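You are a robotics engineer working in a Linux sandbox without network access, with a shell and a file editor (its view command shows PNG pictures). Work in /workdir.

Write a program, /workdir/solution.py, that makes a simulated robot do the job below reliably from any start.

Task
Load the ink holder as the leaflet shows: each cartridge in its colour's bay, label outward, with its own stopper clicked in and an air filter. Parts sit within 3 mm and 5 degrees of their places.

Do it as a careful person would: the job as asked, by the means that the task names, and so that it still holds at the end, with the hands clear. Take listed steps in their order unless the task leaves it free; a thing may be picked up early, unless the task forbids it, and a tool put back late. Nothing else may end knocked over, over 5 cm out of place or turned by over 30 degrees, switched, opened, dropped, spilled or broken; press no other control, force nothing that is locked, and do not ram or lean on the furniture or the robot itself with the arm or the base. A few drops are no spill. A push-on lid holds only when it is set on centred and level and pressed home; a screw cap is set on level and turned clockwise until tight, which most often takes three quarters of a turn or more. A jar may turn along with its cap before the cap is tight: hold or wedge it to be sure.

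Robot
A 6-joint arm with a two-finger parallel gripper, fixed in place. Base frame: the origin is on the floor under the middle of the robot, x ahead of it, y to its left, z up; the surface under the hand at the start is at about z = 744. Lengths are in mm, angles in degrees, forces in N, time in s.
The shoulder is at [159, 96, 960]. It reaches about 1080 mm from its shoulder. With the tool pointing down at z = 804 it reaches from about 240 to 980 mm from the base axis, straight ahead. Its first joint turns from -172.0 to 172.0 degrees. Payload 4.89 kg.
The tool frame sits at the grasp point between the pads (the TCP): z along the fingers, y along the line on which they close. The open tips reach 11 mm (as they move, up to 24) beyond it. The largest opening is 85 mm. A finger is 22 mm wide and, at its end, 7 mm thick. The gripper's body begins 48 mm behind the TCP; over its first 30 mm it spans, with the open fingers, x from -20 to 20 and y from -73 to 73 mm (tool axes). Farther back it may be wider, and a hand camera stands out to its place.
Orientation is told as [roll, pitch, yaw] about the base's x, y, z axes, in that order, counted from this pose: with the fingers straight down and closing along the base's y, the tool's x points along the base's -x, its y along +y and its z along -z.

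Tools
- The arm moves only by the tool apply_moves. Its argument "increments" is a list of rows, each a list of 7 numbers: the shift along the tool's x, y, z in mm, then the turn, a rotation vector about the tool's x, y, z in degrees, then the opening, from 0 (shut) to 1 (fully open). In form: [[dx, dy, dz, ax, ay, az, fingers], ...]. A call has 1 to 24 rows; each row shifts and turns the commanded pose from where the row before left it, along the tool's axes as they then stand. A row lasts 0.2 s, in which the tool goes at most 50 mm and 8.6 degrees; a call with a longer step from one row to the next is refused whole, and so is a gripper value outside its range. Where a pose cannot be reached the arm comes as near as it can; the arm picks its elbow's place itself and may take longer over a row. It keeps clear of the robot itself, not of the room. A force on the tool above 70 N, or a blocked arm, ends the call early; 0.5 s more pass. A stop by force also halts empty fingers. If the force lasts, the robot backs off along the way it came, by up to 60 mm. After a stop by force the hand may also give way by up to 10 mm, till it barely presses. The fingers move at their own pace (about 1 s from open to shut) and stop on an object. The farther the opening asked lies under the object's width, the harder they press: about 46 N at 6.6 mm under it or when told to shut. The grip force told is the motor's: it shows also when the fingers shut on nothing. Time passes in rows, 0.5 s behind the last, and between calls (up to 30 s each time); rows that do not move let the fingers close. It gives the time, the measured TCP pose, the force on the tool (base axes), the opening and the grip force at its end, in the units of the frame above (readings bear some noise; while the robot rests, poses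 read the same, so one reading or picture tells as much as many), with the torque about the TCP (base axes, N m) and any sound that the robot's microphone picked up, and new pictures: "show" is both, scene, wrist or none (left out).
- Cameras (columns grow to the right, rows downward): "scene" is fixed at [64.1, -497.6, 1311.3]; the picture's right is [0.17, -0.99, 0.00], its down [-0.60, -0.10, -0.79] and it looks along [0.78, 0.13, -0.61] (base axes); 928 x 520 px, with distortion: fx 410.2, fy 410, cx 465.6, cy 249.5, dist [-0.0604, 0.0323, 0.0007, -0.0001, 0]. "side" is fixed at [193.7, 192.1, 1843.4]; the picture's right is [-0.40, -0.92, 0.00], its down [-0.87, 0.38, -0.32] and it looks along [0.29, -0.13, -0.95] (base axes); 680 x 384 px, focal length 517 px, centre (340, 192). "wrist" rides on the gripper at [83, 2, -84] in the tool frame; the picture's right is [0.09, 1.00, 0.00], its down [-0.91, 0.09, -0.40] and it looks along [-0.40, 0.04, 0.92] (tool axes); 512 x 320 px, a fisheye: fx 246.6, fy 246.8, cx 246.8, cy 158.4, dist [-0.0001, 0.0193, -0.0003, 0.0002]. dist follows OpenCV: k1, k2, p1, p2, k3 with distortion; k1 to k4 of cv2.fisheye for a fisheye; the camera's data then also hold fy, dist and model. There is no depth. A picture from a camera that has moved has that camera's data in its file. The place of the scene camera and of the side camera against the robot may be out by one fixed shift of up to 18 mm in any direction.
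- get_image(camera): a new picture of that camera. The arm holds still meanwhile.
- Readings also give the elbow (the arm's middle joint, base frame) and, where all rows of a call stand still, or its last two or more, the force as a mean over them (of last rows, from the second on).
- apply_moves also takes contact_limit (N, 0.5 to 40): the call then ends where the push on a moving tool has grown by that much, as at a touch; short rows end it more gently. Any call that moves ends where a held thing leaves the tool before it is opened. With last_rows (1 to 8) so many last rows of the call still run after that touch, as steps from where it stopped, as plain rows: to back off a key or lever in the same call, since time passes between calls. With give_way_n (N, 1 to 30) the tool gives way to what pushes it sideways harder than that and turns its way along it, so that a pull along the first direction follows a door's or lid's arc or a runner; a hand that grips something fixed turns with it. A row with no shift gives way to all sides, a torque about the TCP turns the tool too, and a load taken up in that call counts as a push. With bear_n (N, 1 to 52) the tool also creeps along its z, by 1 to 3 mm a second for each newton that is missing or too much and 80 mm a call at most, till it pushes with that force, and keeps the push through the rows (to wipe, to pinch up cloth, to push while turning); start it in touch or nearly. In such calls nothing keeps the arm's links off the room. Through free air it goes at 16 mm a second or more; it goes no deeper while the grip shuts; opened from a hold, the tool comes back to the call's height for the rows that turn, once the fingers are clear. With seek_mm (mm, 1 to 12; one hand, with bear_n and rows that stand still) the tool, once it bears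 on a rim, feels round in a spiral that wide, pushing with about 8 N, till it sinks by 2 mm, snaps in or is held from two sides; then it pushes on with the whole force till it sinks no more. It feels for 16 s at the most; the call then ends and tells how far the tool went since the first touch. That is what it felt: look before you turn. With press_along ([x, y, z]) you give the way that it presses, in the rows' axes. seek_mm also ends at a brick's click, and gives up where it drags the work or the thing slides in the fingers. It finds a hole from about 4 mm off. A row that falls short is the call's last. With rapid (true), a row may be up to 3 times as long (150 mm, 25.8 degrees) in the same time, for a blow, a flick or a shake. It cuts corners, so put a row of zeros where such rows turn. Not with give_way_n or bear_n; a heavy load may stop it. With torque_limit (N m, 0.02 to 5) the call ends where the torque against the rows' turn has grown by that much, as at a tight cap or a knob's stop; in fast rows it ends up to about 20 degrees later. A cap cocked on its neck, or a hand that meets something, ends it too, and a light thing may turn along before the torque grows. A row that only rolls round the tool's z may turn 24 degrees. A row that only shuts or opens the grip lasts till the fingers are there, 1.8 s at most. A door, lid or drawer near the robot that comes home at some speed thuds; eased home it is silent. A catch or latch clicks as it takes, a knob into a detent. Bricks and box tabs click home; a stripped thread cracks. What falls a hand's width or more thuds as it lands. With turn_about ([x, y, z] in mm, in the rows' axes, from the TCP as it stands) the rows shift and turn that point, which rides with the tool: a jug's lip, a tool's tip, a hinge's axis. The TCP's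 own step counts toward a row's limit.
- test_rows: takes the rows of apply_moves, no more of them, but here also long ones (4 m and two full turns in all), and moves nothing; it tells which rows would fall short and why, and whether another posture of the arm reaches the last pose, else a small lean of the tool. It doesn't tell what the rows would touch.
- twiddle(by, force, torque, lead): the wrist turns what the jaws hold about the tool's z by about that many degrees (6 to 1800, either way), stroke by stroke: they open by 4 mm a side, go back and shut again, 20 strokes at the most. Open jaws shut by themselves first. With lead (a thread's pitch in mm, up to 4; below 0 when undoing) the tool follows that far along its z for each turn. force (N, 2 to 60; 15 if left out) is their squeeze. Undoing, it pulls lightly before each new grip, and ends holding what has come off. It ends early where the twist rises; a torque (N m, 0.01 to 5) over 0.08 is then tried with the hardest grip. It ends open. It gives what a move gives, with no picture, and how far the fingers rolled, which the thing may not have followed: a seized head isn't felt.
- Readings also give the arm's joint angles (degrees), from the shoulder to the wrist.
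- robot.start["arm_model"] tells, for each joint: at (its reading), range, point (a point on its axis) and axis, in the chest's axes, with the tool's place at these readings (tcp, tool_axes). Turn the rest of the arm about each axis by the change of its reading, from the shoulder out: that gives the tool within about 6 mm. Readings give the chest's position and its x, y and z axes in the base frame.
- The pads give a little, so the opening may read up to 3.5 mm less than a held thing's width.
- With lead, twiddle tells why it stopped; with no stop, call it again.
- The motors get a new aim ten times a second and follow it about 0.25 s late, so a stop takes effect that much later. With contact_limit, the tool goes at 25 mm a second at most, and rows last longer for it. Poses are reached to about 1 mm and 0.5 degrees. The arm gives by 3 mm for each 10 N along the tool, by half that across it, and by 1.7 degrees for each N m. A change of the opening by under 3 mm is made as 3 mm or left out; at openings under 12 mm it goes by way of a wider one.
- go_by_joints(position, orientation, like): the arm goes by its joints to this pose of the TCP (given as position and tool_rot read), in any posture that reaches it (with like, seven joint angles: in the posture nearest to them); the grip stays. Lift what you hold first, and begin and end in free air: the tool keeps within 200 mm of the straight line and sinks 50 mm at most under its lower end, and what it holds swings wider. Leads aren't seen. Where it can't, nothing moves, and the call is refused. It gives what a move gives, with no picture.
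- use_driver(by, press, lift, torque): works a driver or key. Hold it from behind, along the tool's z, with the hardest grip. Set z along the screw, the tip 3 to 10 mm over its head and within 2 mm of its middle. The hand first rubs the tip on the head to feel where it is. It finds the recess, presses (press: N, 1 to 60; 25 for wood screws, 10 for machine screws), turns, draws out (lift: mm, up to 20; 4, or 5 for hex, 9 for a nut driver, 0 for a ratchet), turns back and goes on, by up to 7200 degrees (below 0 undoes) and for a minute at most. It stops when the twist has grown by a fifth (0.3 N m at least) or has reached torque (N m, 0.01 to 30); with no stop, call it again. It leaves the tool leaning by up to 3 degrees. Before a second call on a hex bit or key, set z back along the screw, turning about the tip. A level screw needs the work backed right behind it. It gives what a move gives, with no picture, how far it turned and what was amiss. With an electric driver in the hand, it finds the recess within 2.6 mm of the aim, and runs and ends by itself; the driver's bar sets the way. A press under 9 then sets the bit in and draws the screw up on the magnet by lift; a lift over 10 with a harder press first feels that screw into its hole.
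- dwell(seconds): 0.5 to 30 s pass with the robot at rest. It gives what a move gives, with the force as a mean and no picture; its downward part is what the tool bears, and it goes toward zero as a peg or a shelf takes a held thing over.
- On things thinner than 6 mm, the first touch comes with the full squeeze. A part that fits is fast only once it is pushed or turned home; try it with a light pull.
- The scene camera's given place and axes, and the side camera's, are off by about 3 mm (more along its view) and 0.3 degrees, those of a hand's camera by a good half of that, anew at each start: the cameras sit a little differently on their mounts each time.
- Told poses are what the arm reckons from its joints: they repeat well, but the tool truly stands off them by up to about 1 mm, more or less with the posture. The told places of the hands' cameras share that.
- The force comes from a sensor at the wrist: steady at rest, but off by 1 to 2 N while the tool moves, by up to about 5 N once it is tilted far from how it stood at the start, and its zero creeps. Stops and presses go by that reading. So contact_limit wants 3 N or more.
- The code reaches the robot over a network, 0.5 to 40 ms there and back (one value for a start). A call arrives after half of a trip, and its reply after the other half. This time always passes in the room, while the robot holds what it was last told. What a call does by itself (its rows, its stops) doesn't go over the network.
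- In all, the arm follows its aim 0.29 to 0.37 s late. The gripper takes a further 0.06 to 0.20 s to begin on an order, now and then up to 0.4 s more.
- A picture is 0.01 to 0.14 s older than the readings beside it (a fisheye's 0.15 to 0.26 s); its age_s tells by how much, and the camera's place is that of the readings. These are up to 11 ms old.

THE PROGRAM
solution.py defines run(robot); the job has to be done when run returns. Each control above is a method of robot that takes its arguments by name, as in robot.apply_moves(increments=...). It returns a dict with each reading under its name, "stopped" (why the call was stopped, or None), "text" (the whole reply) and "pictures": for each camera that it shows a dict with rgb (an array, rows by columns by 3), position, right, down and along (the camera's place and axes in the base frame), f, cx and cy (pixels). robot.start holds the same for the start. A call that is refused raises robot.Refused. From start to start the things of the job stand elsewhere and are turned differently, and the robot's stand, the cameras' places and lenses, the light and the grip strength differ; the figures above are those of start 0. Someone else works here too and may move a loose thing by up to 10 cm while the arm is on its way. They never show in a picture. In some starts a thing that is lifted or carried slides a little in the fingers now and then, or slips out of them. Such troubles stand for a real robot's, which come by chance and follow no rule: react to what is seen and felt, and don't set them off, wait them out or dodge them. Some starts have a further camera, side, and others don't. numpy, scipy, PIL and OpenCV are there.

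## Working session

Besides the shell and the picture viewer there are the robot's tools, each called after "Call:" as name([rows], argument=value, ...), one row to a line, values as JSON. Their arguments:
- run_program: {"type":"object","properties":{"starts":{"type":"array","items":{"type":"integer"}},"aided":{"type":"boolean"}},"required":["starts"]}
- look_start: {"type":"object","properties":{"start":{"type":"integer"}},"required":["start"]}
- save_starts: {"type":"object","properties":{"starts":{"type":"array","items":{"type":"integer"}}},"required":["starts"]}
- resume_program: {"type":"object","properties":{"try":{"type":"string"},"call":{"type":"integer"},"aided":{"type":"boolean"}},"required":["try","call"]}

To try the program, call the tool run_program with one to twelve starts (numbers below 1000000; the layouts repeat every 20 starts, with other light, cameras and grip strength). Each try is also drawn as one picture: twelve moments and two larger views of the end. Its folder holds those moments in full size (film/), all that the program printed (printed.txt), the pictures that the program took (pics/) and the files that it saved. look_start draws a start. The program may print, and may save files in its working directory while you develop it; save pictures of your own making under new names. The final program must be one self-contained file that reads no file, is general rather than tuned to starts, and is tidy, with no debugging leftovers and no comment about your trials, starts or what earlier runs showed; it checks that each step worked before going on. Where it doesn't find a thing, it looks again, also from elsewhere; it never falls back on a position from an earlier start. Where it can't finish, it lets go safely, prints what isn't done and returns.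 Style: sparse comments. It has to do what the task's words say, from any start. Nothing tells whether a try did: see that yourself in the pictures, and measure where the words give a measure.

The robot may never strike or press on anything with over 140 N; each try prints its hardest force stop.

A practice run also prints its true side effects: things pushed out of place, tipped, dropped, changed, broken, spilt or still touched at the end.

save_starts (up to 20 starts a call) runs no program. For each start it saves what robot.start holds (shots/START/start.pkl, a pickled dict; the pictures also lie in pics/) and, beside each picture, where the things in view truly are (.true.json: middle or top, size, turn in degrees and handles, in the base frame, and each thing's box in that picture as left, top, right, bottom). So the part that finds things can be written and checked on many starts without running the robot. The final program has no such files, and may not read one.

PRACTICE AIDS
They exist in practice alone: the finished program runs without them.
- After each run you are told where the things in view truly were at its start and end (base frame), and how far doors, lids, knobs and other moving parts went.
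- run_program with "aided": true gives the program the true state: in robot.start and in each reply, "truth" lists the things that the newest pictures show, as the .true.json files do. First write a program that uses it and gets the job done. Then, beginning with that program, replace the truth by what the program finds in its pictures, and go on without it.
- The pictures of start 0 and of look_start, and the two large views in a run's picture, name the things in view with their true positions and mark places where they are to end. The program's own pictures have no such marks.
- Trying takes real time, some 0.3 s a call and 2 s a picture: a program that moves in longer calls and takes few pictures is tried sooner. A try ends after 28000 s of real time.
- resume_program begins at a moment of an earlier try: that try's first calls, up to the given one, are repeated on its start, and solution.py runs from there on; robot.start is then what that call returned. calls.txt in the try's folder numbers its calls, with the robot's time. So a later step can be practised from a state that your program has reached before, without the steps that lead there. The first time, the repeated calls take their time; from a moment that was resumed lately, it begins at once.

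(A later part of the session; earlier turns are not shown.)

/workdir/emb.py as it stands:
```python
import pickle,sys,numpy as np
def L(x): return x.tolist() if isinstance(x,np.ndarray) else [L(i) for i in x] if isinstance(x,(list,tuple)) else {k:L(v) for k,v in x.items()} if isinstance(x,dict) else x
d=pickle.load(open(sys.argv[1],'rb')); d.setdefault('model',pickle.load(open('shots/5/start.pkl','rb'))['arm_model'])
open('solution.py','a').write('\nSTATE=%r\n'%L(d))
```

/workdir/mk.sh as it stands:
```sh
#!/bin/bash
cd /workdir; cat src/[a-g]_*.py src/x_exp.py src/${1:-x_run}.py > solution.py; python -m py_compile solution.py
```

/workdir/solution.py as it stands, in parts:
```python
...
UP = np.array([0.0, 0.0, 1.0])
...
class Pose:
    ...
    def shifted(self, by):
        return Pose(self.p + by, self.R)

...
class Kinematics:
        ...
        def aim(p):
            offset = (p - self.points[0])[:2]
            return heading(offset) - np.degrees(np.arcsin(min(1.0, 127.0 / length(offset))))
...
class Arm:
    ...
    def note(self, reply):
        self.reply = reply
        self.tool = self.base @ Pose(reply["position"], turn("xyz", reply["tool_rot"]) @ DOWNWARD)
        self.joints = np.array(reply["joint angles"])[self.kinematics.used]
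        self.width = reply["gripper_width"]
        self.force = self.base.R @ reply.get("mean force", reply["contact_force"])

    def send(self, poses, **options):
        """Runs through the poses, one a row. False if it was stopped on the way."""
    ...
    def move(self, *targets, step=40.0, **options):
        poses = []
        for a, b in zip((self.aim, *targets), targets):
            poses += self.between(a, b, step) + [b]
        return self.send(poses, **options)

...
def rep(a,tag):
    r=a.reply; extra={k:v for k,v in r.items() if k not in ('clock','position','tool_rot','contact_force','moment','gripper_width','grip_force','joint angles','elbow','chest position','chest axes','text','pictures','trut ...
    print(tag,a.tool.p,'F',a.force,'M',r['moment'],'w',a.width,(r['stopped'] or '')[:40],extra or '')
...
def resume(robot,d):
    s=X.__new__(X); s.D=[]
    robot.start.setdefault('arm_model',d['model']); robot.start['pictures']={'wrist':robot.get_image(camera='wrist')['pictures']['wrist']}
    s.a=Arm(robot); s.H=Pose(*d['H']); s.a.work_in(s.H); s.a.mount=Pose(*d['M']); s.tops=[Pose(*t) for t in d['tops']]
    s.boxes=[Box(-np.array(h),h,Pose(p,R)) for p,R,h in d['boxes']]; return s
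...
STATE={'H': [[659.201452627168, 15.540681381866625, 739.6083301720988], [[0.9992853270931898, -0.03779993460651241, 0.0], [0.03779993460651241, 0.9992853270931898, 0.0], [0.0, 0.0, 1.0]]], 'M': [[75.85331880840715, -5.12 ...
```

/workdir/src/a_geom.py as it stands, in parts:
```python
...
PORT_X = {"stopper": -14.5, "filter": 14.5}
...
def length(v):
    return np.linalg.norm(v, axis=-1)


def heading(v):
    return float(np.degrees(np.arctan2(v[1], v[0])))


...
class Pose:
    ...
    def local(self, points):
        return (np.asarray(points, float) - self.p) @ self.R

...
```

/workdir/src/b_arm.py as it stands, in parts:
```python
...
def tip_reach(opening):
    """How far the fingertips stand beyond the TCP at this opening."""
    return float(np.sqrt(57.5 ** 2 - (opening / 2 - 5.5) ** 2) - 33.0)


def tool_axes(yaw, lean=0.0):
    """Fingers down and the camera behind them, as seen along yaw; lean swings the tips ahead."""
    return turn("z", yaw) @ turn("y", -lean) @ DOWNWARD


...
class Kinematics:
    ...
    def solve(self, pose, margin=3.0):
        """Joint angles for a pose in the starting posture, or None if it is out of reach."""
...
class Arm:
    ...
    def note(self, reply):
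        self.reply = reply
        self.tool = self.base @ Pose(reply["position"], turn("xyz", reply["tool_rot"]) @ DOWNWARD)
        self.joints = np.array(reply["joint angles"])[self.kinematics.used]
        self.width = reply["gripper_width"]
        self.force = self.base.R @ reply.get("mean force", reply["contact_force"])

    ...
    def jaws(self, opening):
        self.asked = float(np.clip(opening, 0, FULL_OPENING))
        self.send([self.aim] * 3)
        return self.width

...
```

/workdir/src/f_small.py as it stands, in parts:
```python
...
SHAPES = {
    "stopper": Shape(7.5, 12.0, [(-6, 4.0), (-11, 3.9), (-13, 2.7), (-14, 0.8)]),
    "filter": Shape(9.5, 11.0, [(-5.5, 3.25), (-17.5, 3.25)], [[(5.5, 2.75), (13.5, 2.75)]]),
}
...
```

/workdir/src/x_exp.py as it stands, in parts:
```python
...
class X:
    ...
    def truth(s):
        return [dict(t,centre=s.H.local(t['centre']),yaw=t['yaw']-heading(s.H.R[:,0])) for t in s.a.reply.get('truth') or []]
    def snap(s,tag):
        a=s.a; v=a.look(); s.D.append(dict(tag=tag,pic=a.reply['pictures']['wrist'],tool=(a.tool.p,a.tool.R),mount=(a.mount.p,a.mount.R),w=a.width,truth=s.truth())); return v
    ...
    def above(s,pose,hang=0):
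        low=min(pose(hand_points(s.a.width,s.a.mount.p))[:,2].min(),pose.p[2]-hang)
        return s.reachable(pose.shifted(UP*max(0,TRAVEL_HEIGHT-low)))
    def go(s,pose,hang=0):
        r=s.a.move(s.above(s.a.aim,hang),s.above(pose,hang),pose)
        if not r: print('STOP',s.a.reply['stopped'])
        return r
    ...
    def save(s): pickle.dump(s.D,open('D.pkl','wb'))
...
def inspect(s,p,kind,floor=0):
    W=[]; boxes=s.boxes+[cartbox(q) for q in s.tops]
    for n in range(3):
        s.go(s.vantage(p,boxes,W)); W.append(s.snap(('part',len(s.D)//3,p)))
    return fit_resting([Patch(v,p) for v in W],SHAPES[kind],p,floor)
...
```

View /workdir/v/a.png

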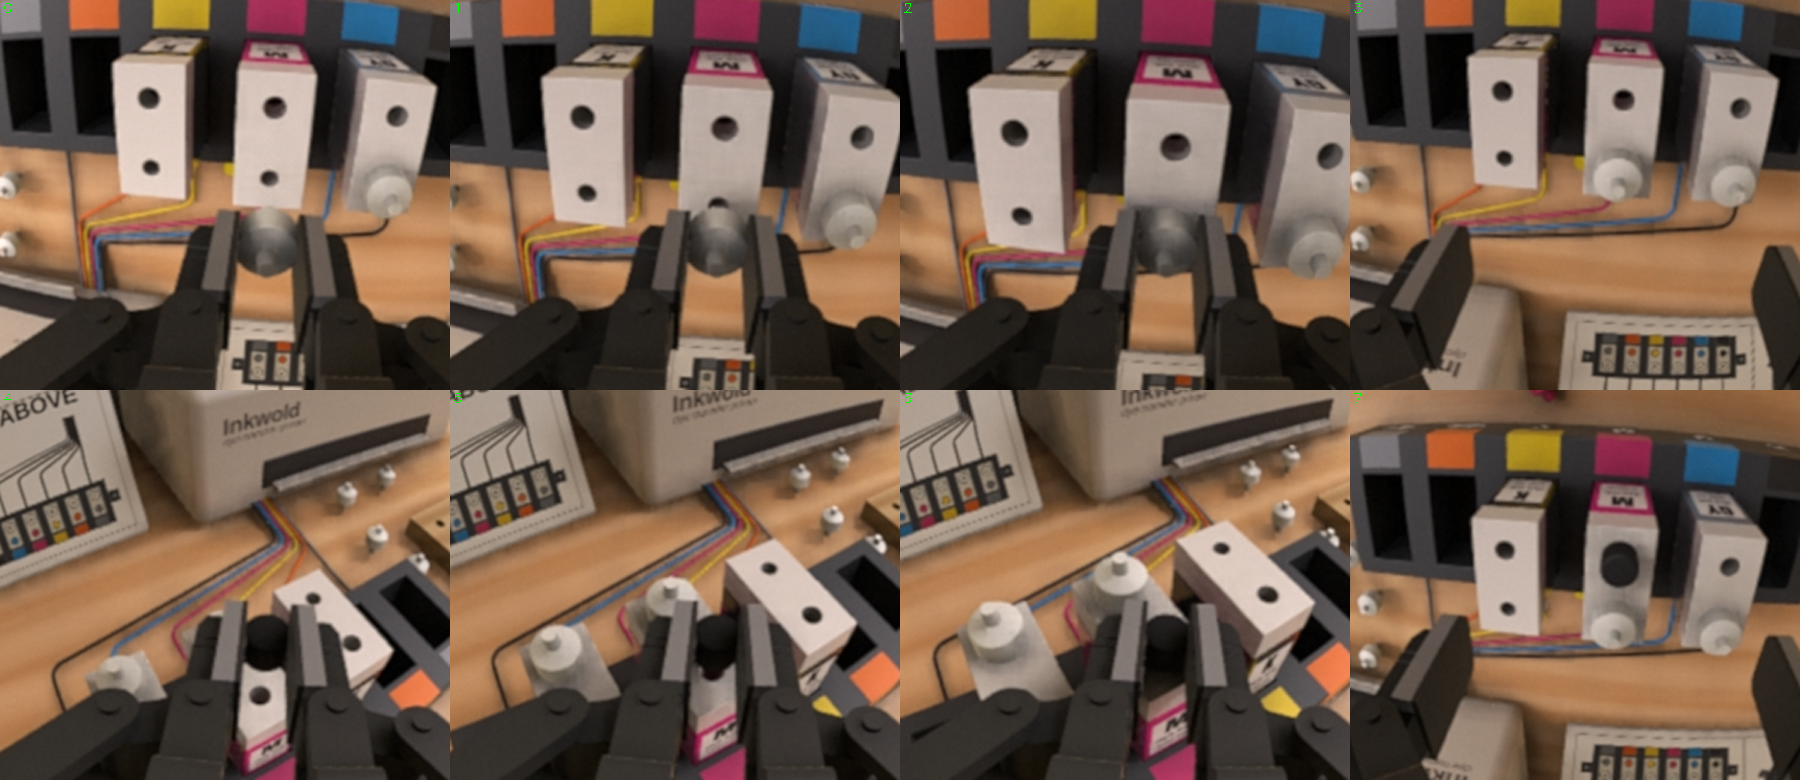

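```bash
cd /workdir && tail -28 runs/014_start105/calls.txt | tr '\n' ';'; cat > src/x_run.py <<'E'
def run(robot):
    s=resume(robot,STATE); a=s.a; a.asked=0; rep(a,'start')
    for k in range(9):
        a.move(a.aim.shifted(-(3 if k<2 else 1)*UP),step=1); a.send([a.aim]*3); rep(a,'d')
    print(a.reply['text'][:1500])
    def pull():
        a.move(a.aim.shifted(6*UP),step=.5,contact_limit=4); rep(a,'pull')
    pull()
    for f in (8,15,30):
        a.move(a.aim.shifted(-22*UP),step=1,contact_limit=f); rep(a,'push%d'%f); print([l for l in a.reply['text'].split('\n') if 'click' in l or 'sound' in l or 'hear' in l]); pull()
E
./mk.sh; python emb.py data/S105.pkl
python - <<'E'
s=open('/workdir/solution.py').read()
s=s.replace("        self.reply = reply\n","        self.reply = reply\n        for l in reply.get('text','').split('\\n'):\n            if 'click' in l or 'sound' in l or 'hear' in l: print('SOUND',l)\n")
open('/workdir/solution.py','w').write(s)
E
```

```text
257 508.2 s apply_moves;258 510.1 s apply_moves;259 515.6 s apply_moves;260 517.4 s apply_moves;261 518.5 s apply_moves;262 520.2 s apply_moves;263 521.6 s apply_moves;264 523.1 s apply_moves;265 524.2 s apply_moves;266 527.0 s apply_moves;267 529.0 s apply_moves;268 531.5 s apply_moves;269 534.6 s apply_moves;270 535.7 s apply_moves;271 538.0 s apply_moves;272 539.2 s apply_moves;273 544.7 s apply_moves;274 546.2 s apply_moves;275 548.2 s apply_moves;276 549.3 s apply_moves;277 551.6 s apply_moves;278 552.6 s apply_moves;279 555.6 s apply_moves;280 557.9 s apply_moves;281 558.9 s apply_moves;282 560.3 s apply_moves;283 561.6 s apply_moves;284 564.0 s apply_moves;
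```

Call:
resume_program(try="014_start105", call=265)

```text
start 105: the program ran to its end; ended at 571 s after 26 calls; force stops 0; side effects: ink black stopper is still touched; picture: runs/015_start105/film.png
truly, at the start (base frame, mm): black ink cartridge middle [797.0, 172.0, 787.0], turned 127.0 degrees; air filter middle [823.0, -223.0, 755.0], turned 83.0 degrees; cyan ink cartridge middle [510.0, -52.0, 787.0], turned -16.0 degrees; air filter middle [758.0, -147.0, 755.0], turned 110.0 degrees; magenta ink cartridge middle [786.0, 265.0, 787.0], turned -72.0 degrees; air filter middle [714.0, -156.0, 755.0], turned -104.0 degrees; yellow ink cartridge middle [530.0, 171.0, 787.0], turned 105.0 degrees; air filter middle [817.0, -161.0, 755.0], turned -114.0 degrees; orange ink cartridge middle [559.0, 351.0, 787.0], turned 176.0 degrees; air filter middle [517.0, -232.0, 755.0], turned 19.0 degrees; grey ink cartridge middle [816.0, 67.0, 787.0], turned 153.0 degrees; air filter middle [689.0, -426.0, 755.0], turned -82.0 degrees; black stopper middle [648.0, -377.0, 747.0], turned -112.0 degrees; cyan stopper middle [520.0, -350.0, 747.0], turned -56.0 degrees; magenta stopper middle [591.0, -12.0, 747.0], turned -140.0 degrees; yellow stopper middle [720.0, 24.0, 747.0], turned 92.0 degrees
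truly, at the end (base frame, mm): black ink cartridge middle [666.0, -7.0, 799.0], turned -88.0 degrees; air filter middle [823.0, -223.0, 755.0], turned 83.0 degrees; cyan ink cartridge middle [510.0, -52.0, 787.0], turned -16.0 degrees; air filter middle [758.0, -147.0, 755.0], turned 110.0 degrees; magenta ink cartridge middle [665.0, 39.0, 799.0], turned -88.0 degrees; air filter middle [714.0, -156.0, 755.0], turned -104.0 degrees; yellow ink cartridge middle [530.0, 171.0, 787.0], turned 105.0 degrees; air filter middle [817.0, -161.0, 755.0], turned -114.0 degrees; orange ink cartridge middle [559.0, 351.0, 787.0], turned 176.0 degrees; air filter middle [677.0, 86.0, 849.0], turned 18.0 degrees; grey ink cartridge middle [662.0, 86.0, 799.0], turned -88.0 degrees; air filter middle [680.0, 39.0, 849.0], turned -82.0 degrees; black stopper middle [654.0, 37.0, 861.0], turned 148.0 degrees; cyan stopper middle [520.0, -350.0, 747.0], turned -56.0 degrees; magenta stopper middle [591.0, -12.0, 747.0], turned -140.0 degrees; orange stopper middle [562.0, -184.0, 747.0], turned -1.0 degrees
start [-23.88  35.39 139.49] F [0.78 0.11 0.82] M [0.16, 0.05, -0.06] w 13.1  
d [-24.09  35.2  136.29] F [0.55 0.25 0.9 ] M [0.17, 0.08, -0.04] w 13.1  
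d [-23.87  35.59 135.69] F [-1.22  0.08  8.79] M [0.08, -0.04, -0.06] w 13.1  
d [-24.07  35.59 135.59] F [ 0.44 -0.06 11.72] M [0.04, -0.13, -0.04] w 13.1  
d [-24.09  35.2  135.49] F [ 0.07  1.07 14.32] M [0.04, -0.13, -0.06] w 13.1  
d [-23.87  35.59 135.39] F [-0.67 -0.12 17.11] M [-0.07, -0.2, -0.09] w 13.1  
d [-24.09  35.2  135.29] F [ 0.36  1.12 19.55] M [-0.08, -0.3, -0.06] w 12.7  
d [-23.78  35.28 134.99] F [-0.72 -0.23 22.28] M [-0.13, -0.32, -0.05] w 12.7  
d [-24.1   35.   134.89] F [ 0.42  1.1  25.1 ] M [-0.15, -0.43, -0.03] w 12.7  
d [-24.08  35.49 134.79] F [-0.51 -0.31 27.64] M [-0.23, -0.45, -0.07] w 12.7  
clock: 547.7
position: [633.8, 50.1, 874.4]
tool_rot: [-0.1, 71.4, 146.4]
contact_force: [-0.5, -0.2, 27.7]
mean force: [-0.5, -0.33, 27.64]
moment: [-0.23, -0.45, -0.07]
gripper_width: 12.7
grip_force: 82.5
joint angles: [6.2, 47.2, 0.0, 125.8, 239.4, 127.2, -165.2]
elbow: [368.7, 41.1, 1249.0]
joints allow a turn about the tool's z of: [340.0, -10.0]
chest position: [-0.6, 0.0, 959.9]
chest axes: [[1.0, 0.0, 0.0006], [0.0, 1.0, 0.0], [-0.0006, 0.0, 1.0]]
stops so far: 7, the hardest at 128 N
pull [-23.3   34.86 135.29] F [-1.65  1.26 14.4 ] M [-0.01, -0.19, 0.01] w 12.7  
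push8 [-22.81  34.65 135.29] F [-0.21 -0.39  2.7 ] M [0.18, 0.0, 0.11] w 12.7 stopped in row 6: the force on the tool  
[]
pull [-22.9   34.95 140.39] F [0.41 0.18 0.3 ] M [0.12, -0.01, -0.05] w 12.7  
push15 [-24.01  34.59 135.29] F [ 0.6  -0.02  2.5 ] M [0.16, 0.0, 0.01] w 12.7 stopped in row 13: the force on the tool 
[]
pull [-23.76  35.88 140.59] F [-0.01 -0.2   0.6 ] M [0.16, 0.0, 0.03] w 12.7  
push30 [-25.25  36.14 134.79] F [1.21 0.35 1.6 ] M [0.16, 0.06, -0.08] w 12.7 stopped in row 20: the force on the tool 
[]
pull [-23.98  35.49 139.29] F [0.12 0.4  0.8 ] M [0.14, 0.04, -0.05] w 12.7
```

```bash
cd /workdir && head -c 2200 runs/015_start105/printed.txt
```

```text
start [-23.88  35.39 139.49] F [0.78 0.11 0.82] M [0.16, 0.05, -0.06] w 13.1  
d [-24.09  35.2  136.29] F [0.55 0.25 0.9 ] M [0.17, 0.08, -0.04] w 13.1  
d [-23.87  35.59 135.69] F [-1.22  0.08  8.79] M [0.08, -0.04, -0.06] w 13.1  
d [-24.07  35.59 135.59] F [ 0.44 -0.06 11.72] M [0.04, -0.13, -0.04] w 13.1  
d [-24.09  35.2  135.49] F [ 0.07  1.07 14.32] M [0.04, -0.13, -0.06] w 13.1  
d [-23.87  35.59 135.39] F [-0.67 -0.12 17.11] M [-0.07, -0.2, -0.09] w 13.1  
d [-24.09  35.2  135.29] F [ 0.36  1.12 19.55] M [-0.08, -0.3, -0.06] w 12.7  
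d [-23.78  35.28 134.99] F [-0.72 -0.23 22.28] M [-0.13, -0.32, -0.05] w 12.7  
d [-24.1   35.   134.89] F [ 0.42  1.1  25.1 ] M [-0.15, -0.43, -0.03] w 12.7  
d [-24.08  35.49 134.79] F [-0.51 -0.31 27.64] M [-0.23, -0.45, -0.07] w 12.7  
clock: 547.7
position: [633.8, 50.1, 874.4]
tool_rot: [-0.1, 71.4, 146.4]
contact_force: [-0.5, -0.2, 27.7]
mean force: [-0.5, -0.33, 27.64]
moment: [-0.23, -0.45, -0.07]
gripper_width: 12.7
grip_force: 82.5
joint angles: [6.2, 47.2, 0.0, 125.8, 239.4, 127.2, -165.2]
elbow: [368.7, 41.1, 1249.0]
joints allow a turn about the tool's z of: [340.0, -10.0]
chest position: [-0.6, 0.0, 959.9]
chest axes: [[1.0, 0.0, 0.0006], [0.0, 1.0, 0.0], [-0.0006, 0.0, 1.0]]
stops so far: 7, the hardest at 128 N
pull [-23.3   34.86 135.29] F [-1.65  1.26 14.4 ] M [-0.01, -0.19, 0.01] w 12.7  
push8 [-22.81  34.65 135.29] F [-0.21 -0.39  2.7 ] M [0.18, 0.0, 0.11] w 12.7 stopped in row 6: the force on the tool  
[]
pull [-22.9   34.95 140.39] F [0.41 0.18 0.3 ] M [0.12, -0.01, -0.05] w 12.7  
push15 [-24.01  34.59 135.29] F [ 0.6  -0.02  2.5 ] M [0.16, 0.0, 0.01] w 12.7 stopped in row 13: the force on the tool 
[]
pull [-23.76  35.88 140.59] F [-0.01 -0.2   0.6 ] M [0.16, 0.0, 0.03] w 12.7  
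push30 [-25.25  36.14 134.79] F [1.21 0.35 1.6 ] M [0.16, 0.06, -0.08] w 12.7 stopped in row 20: the force on the tool 
[]
pull [-23.98  35.49 139.29] F [0.12 0.4  0.8 ] M [0.14, 0.04, -0.05] w 12.7  
```

```bash
cd /workdir
cat > src/x_run.py <<'E'
def carry(s,over):
    a=s.a; r=a.move(s.above(a.aim),s.above(over),over,step=25)
    if not r: print(a.reply['stopped'])
    return r
def run(robot):
    s=resume(robot,STATE); a=s.a; a.jaws(85); s.snap('x')
    def pull():
        a.move(a.aim.shifted(4*UP),step=.5,contact_limit=3); rep(a,'pull')
    try:
        seated=[t for t in s.tops if t.p[2]>100][:3]
        for n,(kind,xy,back) in enumerate([('stopper',(562,-184),11),('stopper',(648,-377),14),('filter',(517,-232),0)]):
            sh=SHAPES[kind]; p=s.H.local([*xy,0]); p[2]=12
            if n==0: p=np.array([-127,-169,10.])
            sc,m,ax=inspect(s,p,kind); print(kind,sc,m,ax)
            if sc<.5: continue
            w=2*sh.radius; tip=tip_reach(w)
            if kind=='filter': R=tool_axes(0); h=np.array([0,0,tip-3.5]); Ri=R
            else: R=tool_axes(heading(-ax),20); h=np.array([11-.94*back-2.2,0,tip+.342*back-6.1]); Ri=tool_axes(145,-70); m[2]=7.5
            G=Pose(m-R@h,R)
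            if a.kinematics.solve(G) is None: continue
            s.go(G.shifted(40*UP)); a.jaws(w+10); a.move(G.shifted(20*UP)); a.move(G,step=4,contact_limit=6); a.jaws(0); rep(a,'shut'); print(a.reply['grip_force'])
            h=a.tool.local(m)*[1,0,1]; print('h',h)
            top=seated[n]; port=top([PORT_X[kind],0,0])
            over=Pose(port+(sh.tip+4)*UP-Ri@h,Ri)
            if not carry(s,over.shifted(20*UP)): a.jaws(85); continue
            a.move(over,contact_limit=6); a.note(robot.dwell(seconds=20)); rep(a,'dwelt')
            ok=a.move(a.aim.shifted(-(sh.tip-sh.half+6)*UP),step=1.5,contact_limit=5); rep(a,'down'); print('  gap',a.tool(h)-port-sh.half*UP)
            a.jaws(w+7); a.move(a.aim.shifted(50*UP)); s.go(Pose(port+70*UP,tool_axes(0))); s.snap(('done',kind,h,port))
            print([(t['name'],t['centre']-port,t['tilt']) for t in s.truth() if length(t['centre']-port)<20])
            P=Pose(port+(tip+3)*UP,tool_axes(0)); a.move(P,contact_limit=5); a.jaws(0); pull()
            for f in (6,15,30):
                a.move(a.aim.shifted(-20*UP),step=1,contact_limit=f); rep(a,'push%d'%f); pull()
            a.move(P,contact_limit=10); a.jaws(w+7); a.move(a.aim.shifted(50*UP)); a.jaws(85)
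    finally: s.save()
E
python - <<'E'
s=open('/workdir/src/b_arm.py').read()
s=s.replace("        self.reply = reply\n","        self.reply = reply\n        [print('SOUND',l) for l in reply.get('text','').split('\\n') if 'click' in l or 'sound' in l or 'hear' in l] #DBG\n")
open('/workdir/src/b_arm.py','w').write(s)
E
./mk.sh; python emb.py data/S105.pkl
```

```text
(no output)
```

Call:
resume_program(try="012_start105", call=160, aided=true)

```text
start 105: the program ran to its end; ended at 603 s after 104 calls; force stops 0; side effects: none; picture: runs/016_start105/film.png
truly, at the start (base frame, mm): black ink cartridge middle [797.0, 172.0, 787.0], turned 127.0 degrees; air filter middle [823.0, -223.0, 755.0], turned 83.0 degrees; cyan ink cartridge middle [510.0, -52.0, 787.0], turned -16.0 degrees; air filter middle [758.0, -147.0, 755.0], turned 110.0 degrees; magenta ink cartridge middle [786.0, 265.0, 787.0], turned -72.0 degrees; air filter middle [714.0, -156.0, 755.0], turned -104.0 degrees; yellow ink cartridge middle [530.0, 171.0, 787.0], turned 105.0 degrees; air filter middle [817.0, -161.0, 755.0], turned -114.0 degrees; orange ink cartridge middle [559.0, 351.0, 787.0], turned 176.0 degrees; air filter middle [517.0, -232.0, 755.0], turned 19.0 degrees; grey ink cartridge middle [816.0, 67.0, 787.0], turned 153.0 degrees; air filter middle [689.0, -426.0, 755.0], turned -82.0 degrees; black stopper middle [648.0, -377.0, 747.0], turned -112.0 degrees; cyan stopper middle [520.0, -350.0, 747.0], turned -56.0 degrees; magenta stopper middle [591.0, -12.0, 747.0], turned -140.0 degrees; yellow stopper middle [720.0, 24.0, 747.0], turned 92.0 degrees
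truly, at the end (base frame, mm): black ink cartridge middle [666.0, -7.0, 799.0], turned -88.0 degrees; air filter middle [823.0, -223.0, 755.0], turned 83.0 degrees; cyan ink cartridge middle [510.0, -52.0, 787.0], turned -16.0 degrees; air filter middle [758.0, -147.0, 755.0], turned 110.0 degrees; magenta ink cartridge middle [664.0, 40.0, 799.0], turned -88.0 degrees; air filter middle [714.0, -156.0, 755.0], turned -104.0 degrees; yellow ink cartridge middle [530.0, 171.0, 787.0], turned 105.0 degrees; air filter middle [817.0, -161.0, 755.0], turned -114.0 degrees; orange ink cartridge middle [559.0, 351.0, 787.0], turned 176.0 degrees; air filter middle [681.0, -7.0, 849.0], turned 18.0 degrees; grey ink cartridge middle [663.0, 86.0, 799.0], turned -87.0 degrees; air filter middle [689.0, -426.0, 755.0], turned -82.0 degrees; black stopper middle [650.0, 39.0, 849.0], turned 145.0 degrees; cyan stopper middle [520.0, -350.0, 747.0], turned -56.0 degrees; magenta stopper middle [591.0, -12.0, 747.0], turned -140.0 degrees; yellow stopper middle [720.0, 24.0, 747.0], turned 92.0 degrees
-0.14 -0.1 ] M [0.03, 0.17, -0.01] w 14.8  
push30 [ -6.56  70.06 134.39] F [0.81 0.17 4.1 ] M [0.03, 0.01, 0.0] w 14.8 stopped in row 18: the force on the tool 
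pull [ -7.76  69.9  137.49] F [-0.08  0.4  -0.1 ] M [-0.01, -0.02, 0.0] w 14.8  
stopper 0.7161926700256163 [ -27.91 -395.36    6.99] [-0.4  -0.91 -0.05]
shut [ -33.09 -406.38   28.49] F [-0.08  0.47  0.67] M [-0.12, 0.0, 0.06] w 14.4  
82.8
h [-4.22 -0.   23.9 ]
dwelt [-25.25  36.24 136.99] F [ 0.63 -0.23  0.98] M [0.19, 0.08, 0.0] w 14.4  
down [-25.37  35.74 125.29] F [ 0.38 -0.51  1.3 ] M [0.18, 0.02, 0.08] w 14.4 stopped in row 11: the force on the tool 
  gap [-0.18  0.02  0.26]
[('black stopper', array([-0.36,  0.19,  2.39]), 0)]
pull [ -7.4   23.86 137.79] F [0.51 0.18 0.5 ] M [-0.02, 0.08, 0.0] w 14.8  
push6 [ -7.41  23.66 134.49] F [0.33 0.79 0.9 ] M [-0.1, 0.03, 0.0] w 14.8 stopped in row 8: the force on the tool  
pull [ -7.52  23.56 137.79] F [0.12 0.5  0.3 ] M [-0.06, 0.01, 0.0] w 14.8  
push15 [ -7.12  23.55 134.59] F [-0.19  0.31  1.2 ] M [-0.02, -0.02, 0.01] w 14.8 stopped in row 12: the force on the tool 
pull [ -7.11  23.65 137.69] F [0.32 0.59 0.1 ] M [-0.08, 0.04, 0.0] w 14.8  
push30 [ -7.22  23.35 134.39] F [0.72 0.47 1.4 ] M [-0.06, 0.08, -0.01] w 14.8 stopped in row 17: the force on the tool 
pull [ -7.42  23.36 137.89] F [0.51 0.38 0.  ] M [-0.05, 0.08, 0.0] w 14.8  
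filter 0.7112128073783298 [-151.43 -242.67   17.84] [-0.    0.03  1.  ]
shut [-151.19 -242.9    38.49] F [0.49 0.75 0.61] M [-0.08, 0.06, 0.0] w 18.8  
82.7
h [ 0.28  0.   20.65]
dwelt [ 20.43 -23.43 148.69] F [1.02 0.43 0.91] M [-0.06, 0.17, 0.01] w 18.8  
down [ 20.92 -23.55 132.29] F [0.92 0.57 1.3 ] M [-0.09, 0.11, 0.0] w 18.8 stopped in row 14: the force on the tool 
  gap [ 0.55 -0.07 -0.86]
[('air filter', array([0.83, 0.13, 2.39]), 0)]
pull [ 19.82 -23.71 137.69] F [ 0.73  0.77 -0.6 ] M [-0.11, 0.15, 0.01] w 18.8  
push6 [ 20.31 -23.83 134.89] F [0.52 0.58 0.9 ] M [-0.07, 0.08, 0.01] w 18.8 stopped in row 8: the force on the tool  
pull [ 19.81 -23.81 137.79] F [ 0.42  0.48 -0.2 ] M [-0.07, 0.11, 0.0] w 18.8  
push15 [ 20.51 -23.83 134.79] F [0.91 0.17 1.1 ] M [-0.04, 0.1, 0.0] w 18.8 stopped in row 12: the force on the tool 
pull [ 20.31 -23.83 137.79] F [ 0.31  0.39 -0.7 ] M [-0.07, 0.1, 0.01] w 18.8  
push30 [ 20.9  -24.15 134.79] F [0.53 0.68 3.1 ] M [-0.13, 0.11, 0.0] w 18.8 stopped in row 19: the force on the tool 
pull [ 19.72 -23.6  137.39] F [ 0.32  0.59 -0.7 ] M [-0.08, 0.08, 0.0] w 18.8
```

```bash
cd /workdir && head -c -1900 runs/016_start105/printed.txt | cut -c1-110
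```

```text
stopper 0.6931679353919169 [-129.85 -162.71    7.62] [-0.98 -0.19  0.01]
shut [-139.34 -165.09   27.99] F [-0.46  0.5   0.48] M [-0.04, -0.03, 0.03] w 14.4  
82.6
h [-2.22  0.   22.59]
dwelt [-24.82  82.06 134.99] F [-0.32 -0.44  0.87] M [0.19, 0.01, 0.1] w 14.4  
down [-25.14  81.57 125.39] F [0.  0.  1.2] M [0.15, 0.02, 0.02] w 14.4 stopped in row 10: the force on the to
  gap [-0.49 -0.16  2.62]
[]
pull [ -7.75  70.4  137.49] F [ 0.4  -0.02 -0.2 ] M [0.02, 0.06, 0.0] w 14.8  
push6 [ -7.45  70.19 134.19] F [0.51 0.28 1.3 ] M [-0.03, 0.05, 0.0] w 14.8 stopped in row 6: the force on the
pull [ -7.65  70.3  137.39] F [0.6  0.08 0.  ] M [0.01, 0.08, -0.01] w 14.8  
push15 [ -6.95  70.27 134.29] F [ 1.1  -0.14  1.4 ] M [0.0, 0.14, -0.02] w 14.8 stopped in row 12: the force o
pull [ -8.26  70.12 137.39] F [ 1.1  -0.14 -0.1 ] M [0.03, 0.17, -0.01] w 14.8  
push30 [ -6.56  70.06 134.39] F [0.81 0.17 4.1 ] M [0.03, 0.01, 0.0] w 14.8 stopped in row 18: the force on th
pull [ -7.76  69.9  137.49] F [-0.08  0.4  -0.1 ] M [-0.01, -0.02, 0.0] w 14.8  
stopper 0.7161926700256163 [ -27.91 -395.36    6.99] [-0.4  -0.91 -0.05]
shut [ -33.09 -406.38   28.49] F [-0.08  0.47  0.67] M [-0.12, 0.0, 0.06] w 14.4  
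82.8
h [-4.22 -0.   23.9 ]
dwelt [-25.25  36.24 136.99] F [ 0.63 -0.23  0.98] M [0.19, 0.08, 0.0] w 14.4  
down [-25.37  35.74 125.29] F [ 0.38 -0.51  1.3 ] M [0.18, 0.02, 0.08] w 14.4 stopped in row 1
```

```bash
cd /workdir && cat > src/x_run.py <<'E'
def run(robot):
    s=resume(robot,STATE); a=s.a; a.jaws(85); s.snap('x')
    seated=[t for t in s.tops if t.p[2]>100][:3]
    for n,kind in ((1,'stopper'),(2,'filter')):
        sh=SHAPES[kind]; w=2*sh.radius; tip=tip_reach(w); port=seated[n]([PORT_X[kind],0,0])
        s.go(Pose(port+70*UP,tool_axes(0))); a.jaws(w+8)
        P=Pose(port+(tip+3)*UP,tool_axes(0)); a.move(P,contact_limit=5); a.jaws(0); rep(a,'shut')
        for d in (3,4,8):
            a.move(a.aim.shifted(d*UP),step=1); s.snap('x'); a.send([a.aim]*4); print(a.tool.p[2],a.force,[(t['name'],round(t['centre'][2])) for t in s.truth() if length(t['centre'][:2]-port[:2])<20])
        for d in (5,2,2,2,2,2,2,10,10):
            a.move(a.aim.shifted(-d*UP),step=1); k=set(a.reply)-set(robot.start); a.send([a.aim]*3); print(round(a.tool.p[2],1),a.force[2],k or '')
        a.move(P); a.jaws(w+7); a.move(a.aim.shifted(50*UP))
E
./mk.sh; python emb.py data/S105.pkl; tail -1 runs/016_start105/calls.txt
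```

```text
264 602.7 s apply_moves
```

Call:
resume_program(try="016_start105", call=264, aided=true)

```text
start 105: the program ran to its end; ended at 715 s after 71 calls; force stops 0; side effects: none; picture: runs/017_start105/film.png
truly, at the start (base frame, mm): black ink cartridge middle [797.0, 172.0, 787.0], turned 127.0 degrees; air filter middle [823.0, -223.0, 755.0], turned 83.0 degrees; cyan ink cartridge middle [510.0, -52.0, 787.0], turned -16.0 degrees; air filter middle [758.0, -147.0, 755.0], turned 110.0 degrees; magenta ink cartridge middle [786.0, 265.0, 787.0], turned -72.0 degrees; air filter middle [714.0, -156.0, 755.0], turned -104.0 degrees; yellow ink cartridge middle [530.0, 171.0, 787.0], turned 105.0 degrees; air filter middle [817.0, -161.0, 755.0], turned -114.0 degrees; orange ink cartridge middle [559.0, 351.0, 787.0], turned 176.0 degrees; air filter middle [517.0, -232.0, 755.0], turned 19.0 degrees; grey ink cartridge middle [816.0, 67.0, 787.0], turned 153.0 degrees; air filter middle [689.0, -426.0, 755.0], turned -82.0 degrees; black stopper middle [648.0, -377.0, 747.0], turned -112.0 degrees; cyan stopper middle [520.0, -350.0, 747.0], turned -56.0 degrees; magenta stopper middle [591.0, -12.0, 747.0], turned -140.0 degrees; yellow stopper middle [720.0, 24.0, 747.0], turned 92.0 degrees
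truly, at the end (base frame, mm): black ink cartridge middle [666.0, -7.0, 799.0], turned -88.0 degrees; air filter middle [823.0, -223.0, 755.0], turned 83.0 degrees; cyan ink cartridge middle [510.0, -52.0, 787.0], turned -16.0 degrees; air filter middle [758.0, -147.0, 755.0], turned 110.0 degrees; magenta ink cartridge middle [665.0, 40.0, 799.0], turned -88.0 degrees; air filter middle [714.0, -156.0, 755.0], turned -104.0 degrees; yellow ink cartridge middle [530.0, 171.0, 787.0], turned 105.0 degrees; air filter middle [817.0, -161.0, 755.0], turned -114.0 degrees; orange ink cartridge middle [559.0, 351.0, 787.0], turned 176.0 degrees; air filter middle [681.0, -7.0, 849.0], turned 18.0 degrees; grey ink cartridge middle [663.0, 86.0, 799.0], turned -87.0 degrees; air filter middle [689.0, -426.0, 755.0], turned -82.0 degrees; black stopper middle [651.0, 39.0, 849.0], turned 144.0 degrees; cyan stopper middle [520.0, -350.0, 747.0], turned -56.0 degrees; magenta stopper middle [591.0, -12.0, 747.0], turned -140.0 degrees; yellow stopper middle [720.0, 24.0, 747.0], turned 92.0 degrees
shut [ -7.82  23.57 134.29] F [0.68 0.75 0.96] M [-0.1, 0.07, 0.01] w 14.8  
137.59166982790123 [0.67 0.44 0.3 ] [('magenta ink cartridge', 59), ('black stopper', 112)]
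141.29166982790116 [0.3  0.41 0.27] [('magenta ink cartridge', 59), ('black stopper', 115)]
149.39166982790118 [0.6  0.14 0.23] [('magenta ink cartridge', 59), ('black stopper', 124)]
145.2 0.63 
143.2 0.36 
141.2 0.64 
138.4 0.81 
137.0 0.82 
134.9 1.24 
134.5 5.8 
134.5 28.01 
134.5 50.39 
shut [ 19.72 -23.6  134.09] F [0.61 0.63 0.95] M [-0.11, 0.06, -0.01] w 18.8  
136.59166982790123 [ 0.04  0.29 -0.84] [('black ink cartridge', 61), ('air filter', 112)]
140.39166982790118 [ 0.41 -0.06 -1.05] [('black ink cartridge', 65), ('air filter', 116)]
148.59166982790123 [ 0.64  0.09 -1.04] [('black ink cartridge', 73), ('air filter', 124)]
144.4 -0.89 
142.2 -0.45 
139.7 -0.26 
138.2 -0.09 
135.9 -0.37 
134.3 2.52 
134.1 5.15 
134.0 27.44 
134.0 49.35
```

```bash
cd /workdir && cat > src/x_run.py <<'E'
def run(robot):
    s=resume(robot,STATE); a=s.a; a.jaws(85); s.snap('x')
    seated=[t for t in s.tops if t.p[2]>100][:3]
    kind='stopper';sh=SHAPES[kind]; w=2*sh.radius; tip=tip_reach(w); port=seated[1]([PORT_X[kind],0,0])
    s.go(Pose(port+70*UP,tool_axes(0))); a.jaws(w+8)
    P=Pose(port+(tip+3)*UP,tool_axes(0)); a.move(P,contact_limit=5); a.jaws(0); rep(a,'shut')
    def lift():
        a.move(P.shifted(13*UP),step=2); s.snap('x'); a.send([a.aim]*4); print(a.tool.p[2],a.force,[(t['name'],round(t['centre'][2])) for t in s.truth() if length(t['centre'][:2]-port[:2])<20])
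    lift()
    if a.force[2]>-.3:
        port=seated[2]([PORT_X[kind],0,0]); P=Pose(port+(tip+3)*UP,tool_axes(0)); a.move(P.shifted(13*UP))
        for ds in ((5,2,2,1,1,1,1,1),(13,2,2,2,2),(21,4,4,4)):
            for d in ds:
                a.move(a.aim.shifted(-d*UP),step=1); a.send([a.aim]*3); print(round(a.tool.p[2],1),a.force[2])
            lift()
    a.move(P); a.jaws(w+7); a.move(a.aim.shifted(50*UP))
E
./mk.sh; python emb.py data/S105.pkl; tail -1 runs/017_start105/calls.txt
```

```text
335 715.2 s apply_moves
```

Call:
resume_program(try="017_start105", call=335, aided=true)

```text
start 105: the program ran to its end; ended at 736 s after 13 calls; force stops 0; side effects: none; picture: runs/018_start105/film.png
truly, at the start (base frame, mm): black ink cartridge middle [797.0, 172.0, 787.0], turned 127.0 degrees; air filter middle [823.0, -223.0, 755.0], turned 83.0 degrees; cyan ink cartridge middle [510.0, -52.0, 787.0], turned -16.0 degrees; air filter middle [758.0, -147.0, 755.0], turned 110.0 degrees; magenta ink cartridge middle [786.0, 265.0, 787.0], turned -72.0 degrees; air filter middle [714.0, -156.0, 755.0], turned -104.0 degrees; yellow ink cartridge middle [530.0, 171.0, 787.0], turned 105.0 degrees; air filter middle [817.0, -161.0, 755.0], turned -114.0 degrees; orange ink cartridge middle [559.0, 351.0, 787.0], turned 176.0 degrees; air filter middle [517.0, -232.0, 755.0], turned 19.0 degrees; grey ink cartridge middle [816.0, 67.0, 787.0], turned 153.0 degrees; air filter middle [689.0, -426.0, 755.0], turned -82.0 degrees; black stopper middle [648.0, -377.0, 747.0], turned -112.0 degrees; cyan stopper middle [520.0, -350.0, 747.0], turned -56.0 degrees; magenta stopper middle [591.0, -12.0, 747.0], turned -140.0 degrees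; yellow stopper middle [720.0, 24.0, 747.0], turned 92.0 degrees
truly, at the end (base frame, mm): black ink cartridge middle [666.0, -7.0, 799.0], turned -88.0 degrees; air filter middle [823.0, -223.0, 755.0], turned 83.0 degrees; cyan ink cartridge middle [510.0, -52.0, 787.0], turned -16.0 degrees; air filter middle [758.0, -147.0, 755.0], turned 110.0 degrees; magenta ink cartridge middle [665.0, 40.0, 799.0], turned -88.0 degrees; air filter middle [714.0, -156.0, 755.0], turned -104.0 degrees; yellow ink cartridge middle [530.0, 171.0, 787.0], turned 105.0 degrees; air filter middle [817.0, -161.0, 755.0], turned -114.0 degrees; orange ink cartridge middle [559.0, 351.0, 787.0], turned 176.0 degrees; air filter middle [681.0, -7.0, 849.0], turned 18.0 degrees; grey ink cartridge middle [663.0, 86.0, 799.0], turned -87.0 degrees; air filter middle [689.0, -426.0, 755.0], turned -82.0 degrees; black stopper middle [651.0, 39.0, 849.0], turned 144.0 degrees; cyan stopper middle [520.0, -350.0, 747.0], turned -56.0 degrees; magenta stopper middle [591.0, -12.0, 747.0], turned -140.0 degrees; orange stopper middle [562.0, -184.0, 747.0], turned -1.0 degrees
shut [ -8.33  23.19 134.29] F [0.55 0.62 0.92] M [-0.09, 0.06, 0.0] w 14.8  
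147.59166982790123 [ 0.22  0.61 -0.43] [('magenta ink cartridge', 59), ('black stopper', 122)]
```

```bash
cd /workdir && cat > src/x_run.py <<'E'
def run(robot):
    s=resume(robot,STATE); a=s.a; a.jaws(85); s.snap('x')
    seated=[t for t in s.tops if t.p[2]>100][:3]
    kind='stopper';sh=SHAPES[kind]; w=2*sh.radius; tip=tip_reach(w)
    def lift():
        a.move(P.shifted(13*UP),step=2); s.snap('x'); a.send([a.aim]*4); T=[(t['name'],round(t['centre'][2])) for t in s.truth() if length(t['centre'][:2]-port[:2])<20]; print(a.tool.p[2],a.force,T)
        return [z for n,z in T if 'cart' in n][0]>63
    for n in (0,1):
        port=seated[n]([PORT_X[kind],0,0])
        s.go(Pose(port+70*UP,tool_axes(0))); a.jaws(w+8)
        P=Pose(port+(tip+3)*UP,tool_axes(0)); a.move(P,contact_limit=5); a.jaws(0); rep(a,'shut')
        if not lift():
            port=seated[2*n]([PORT_X[kind],0,0]); P=Pose(port+(tip+3)*UP,tool_axes(0)); a.move(P.shifted(13*UP))
            for ds in ((7,2,2,1,1,1),(13,3,3,3),(23,4,4)):
                for d in ds:
                    a.move(a.aim.shifted(-d*UP),step=1); a.send([a.aim]*3); print(round(a.tool.p[2],1),a.force[2],end='; ')
                if lift(): break
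        a.move(P); a.jaws(w+7); a.move(a.aim.shifted(50*UP))
E
./mk.sh; python emb.py data/S105.pkl
```

```text
(no output)
```

Call:
resume_program(try="017_start105", call=335, aided=true)

```text
start 105: the program ran to its end; ended at 878 s after 97 calls; force stops 0; side effects: none; picture: runs/019_start105/film.png
truly, at the start (base frame, mm): black ink cartridge middle [797.0, 172.0, 787.0], turned 127.0 degrees; air filter middle [823.0, -223.0, 755.0], turned 83.0 degrees; cyan ink cartridge middle [510.0, -52.0, 787.0], turned -16.0 degrees; air filter middle [758.0, -147.0, 755.0], turned 110.0 degrees; magenta ink cartridge middle [786.0, 265.0, 787.0], turned -72.0 degrees; air filter middle [714.0, -156.0, 755.0], turned -104.0 degrees; yellow ink cartridge middle [530.0, 171.0, 787.0], turned 105.0 degrees; air filter middle [817.0, -161.0, 755.0], turned -114.0 degrees; orange ink cartridge middle [559.0, 351.0, 787.0], turned 176.0 degrees; air filter middle [517.0, -232.0, 755.0], turned 19.0 degrees; grey ink cartridge middle [816.0, 67.0, 787.0], turned 153.0 degrees; air filter middle [689.0, -426.0, 755.0], turned -82.0 degrees; black stopper middle [648.0, -377.0, 747.0], turned -112.0 degrees; cyan stopper middle [520.0, -350.0, 747.0], turned -56.0 degrees; magenta stopper middle [591.0, -12.0, 747.0], turned -140.0 degrees; yellow stopper middle [720.0, 24.0, 747.0], turned 92.0 degrees
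truly, at the end (base frame, mm): black ink cartridge middle [666.0, -7.0, 799.0], turned -88.0 degrees; air filter middle [823.0, -223.0, 755.0], turned 83.0 degrees; cyan ink cartridge middle [510.0, -52.0, 787.0], turned -16.0 degrees; air filter middle [758.0, -147.0, 755.0], turned 110.0 degrees; magenta ink cartridge middle [665.0, 40.0, 799.0], turned -88.0 degrees; air filter middle [714.0, -156.0, 755.0], turned -104.0 degrees; yellow ink cartridge middle [530.0, 171.0, 787.0], turned 105.0 degrees; air filter middle [817.0, -161.0, 755.0], turned -114.0 degrees; orange ink cartridge middle [559.0, 351.0, 787.0], turned 176.0 degrees; air filter middle [681.0, -7.0, 849.0], turned 18.0 degrees; grey ink cartridge middle [663.0, 86.0, 799.0], turned -88.0 degrees; air filter middle [689.0, -426.0, 755.0], turned -82.0 degrees; black stopper middle [651.0, -7.0, 849.0], turned 144.0 degrees; cyan stopper middle [520.0, -350.0, 747.0], turned -56.0 degrees; magenta stopper middle [591.0, -12.0, 747.0], turned -140.0 degrees; orange stopper middle [562.0, -184.0, 747.0], turned -1.0 degrees
shut [ -8.38  69.53 133.99] F [0.62 0.37 0.71] M [-0.06, 0.09, -0.01] w 14.8  
147.39166982790118 [ 0.25  0.5  -0.35] [('grey ink cartridge', 59)]
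140.2 1.23; 138.4 0.9; 136.4 0.88; 135.1 0.89; 134.1 0.96; 134.0 3.54; 147.4916698279012 [0.82 0.6  0.26] [('grey ink cartridge', 59)]
135.0 0.74; 133.9 5.12; 133.9 12.27; 133.8 19.07; 144.4916698279012 [0.54 0.23 0.02] [('grey ink cartridge', 59)]
133.8 36.33; SOUND heard: snap
132.9 43.48; 132.9 52.53; 139.59166982790123 [ 3.62  0.61 -1.13] [('grey ink cartridge', 66)]
shut [ -8.12  23.48 135.19] F [0.45 0.09 1.18] M [-0.01, 0.08, 0.0] w 14.8  
147.19166982790114 [ 0.62 -0.06  0.05] [('magenta ink cartridge', 59), ('black stopper', 121)]
140.6 1.24; 138.4 1.06; 136.9 1.11; 136.6 3.33; 136.6 6.07; 136.5 8.43; 146.59166982790123 [0.75 0.15 0.04] [('black ink cartridge', 59), ('black stopper', 120)]
136.4 5.56; 136.3 12.49; 136.2 18.86; 136.2 23.38; 143.89166982790118 [0.23 0.12 0.29] [('black ink cartridge', 59), ('black stopper', 117)]
SOUND heard: snap
135.2 45.17; 135.2 54.32; 135.2 62.79; 137.19166982790114 [ 3.58  0.23 -1.41] [('black ink cartridge', 62), ('black stopper', 111)]
```

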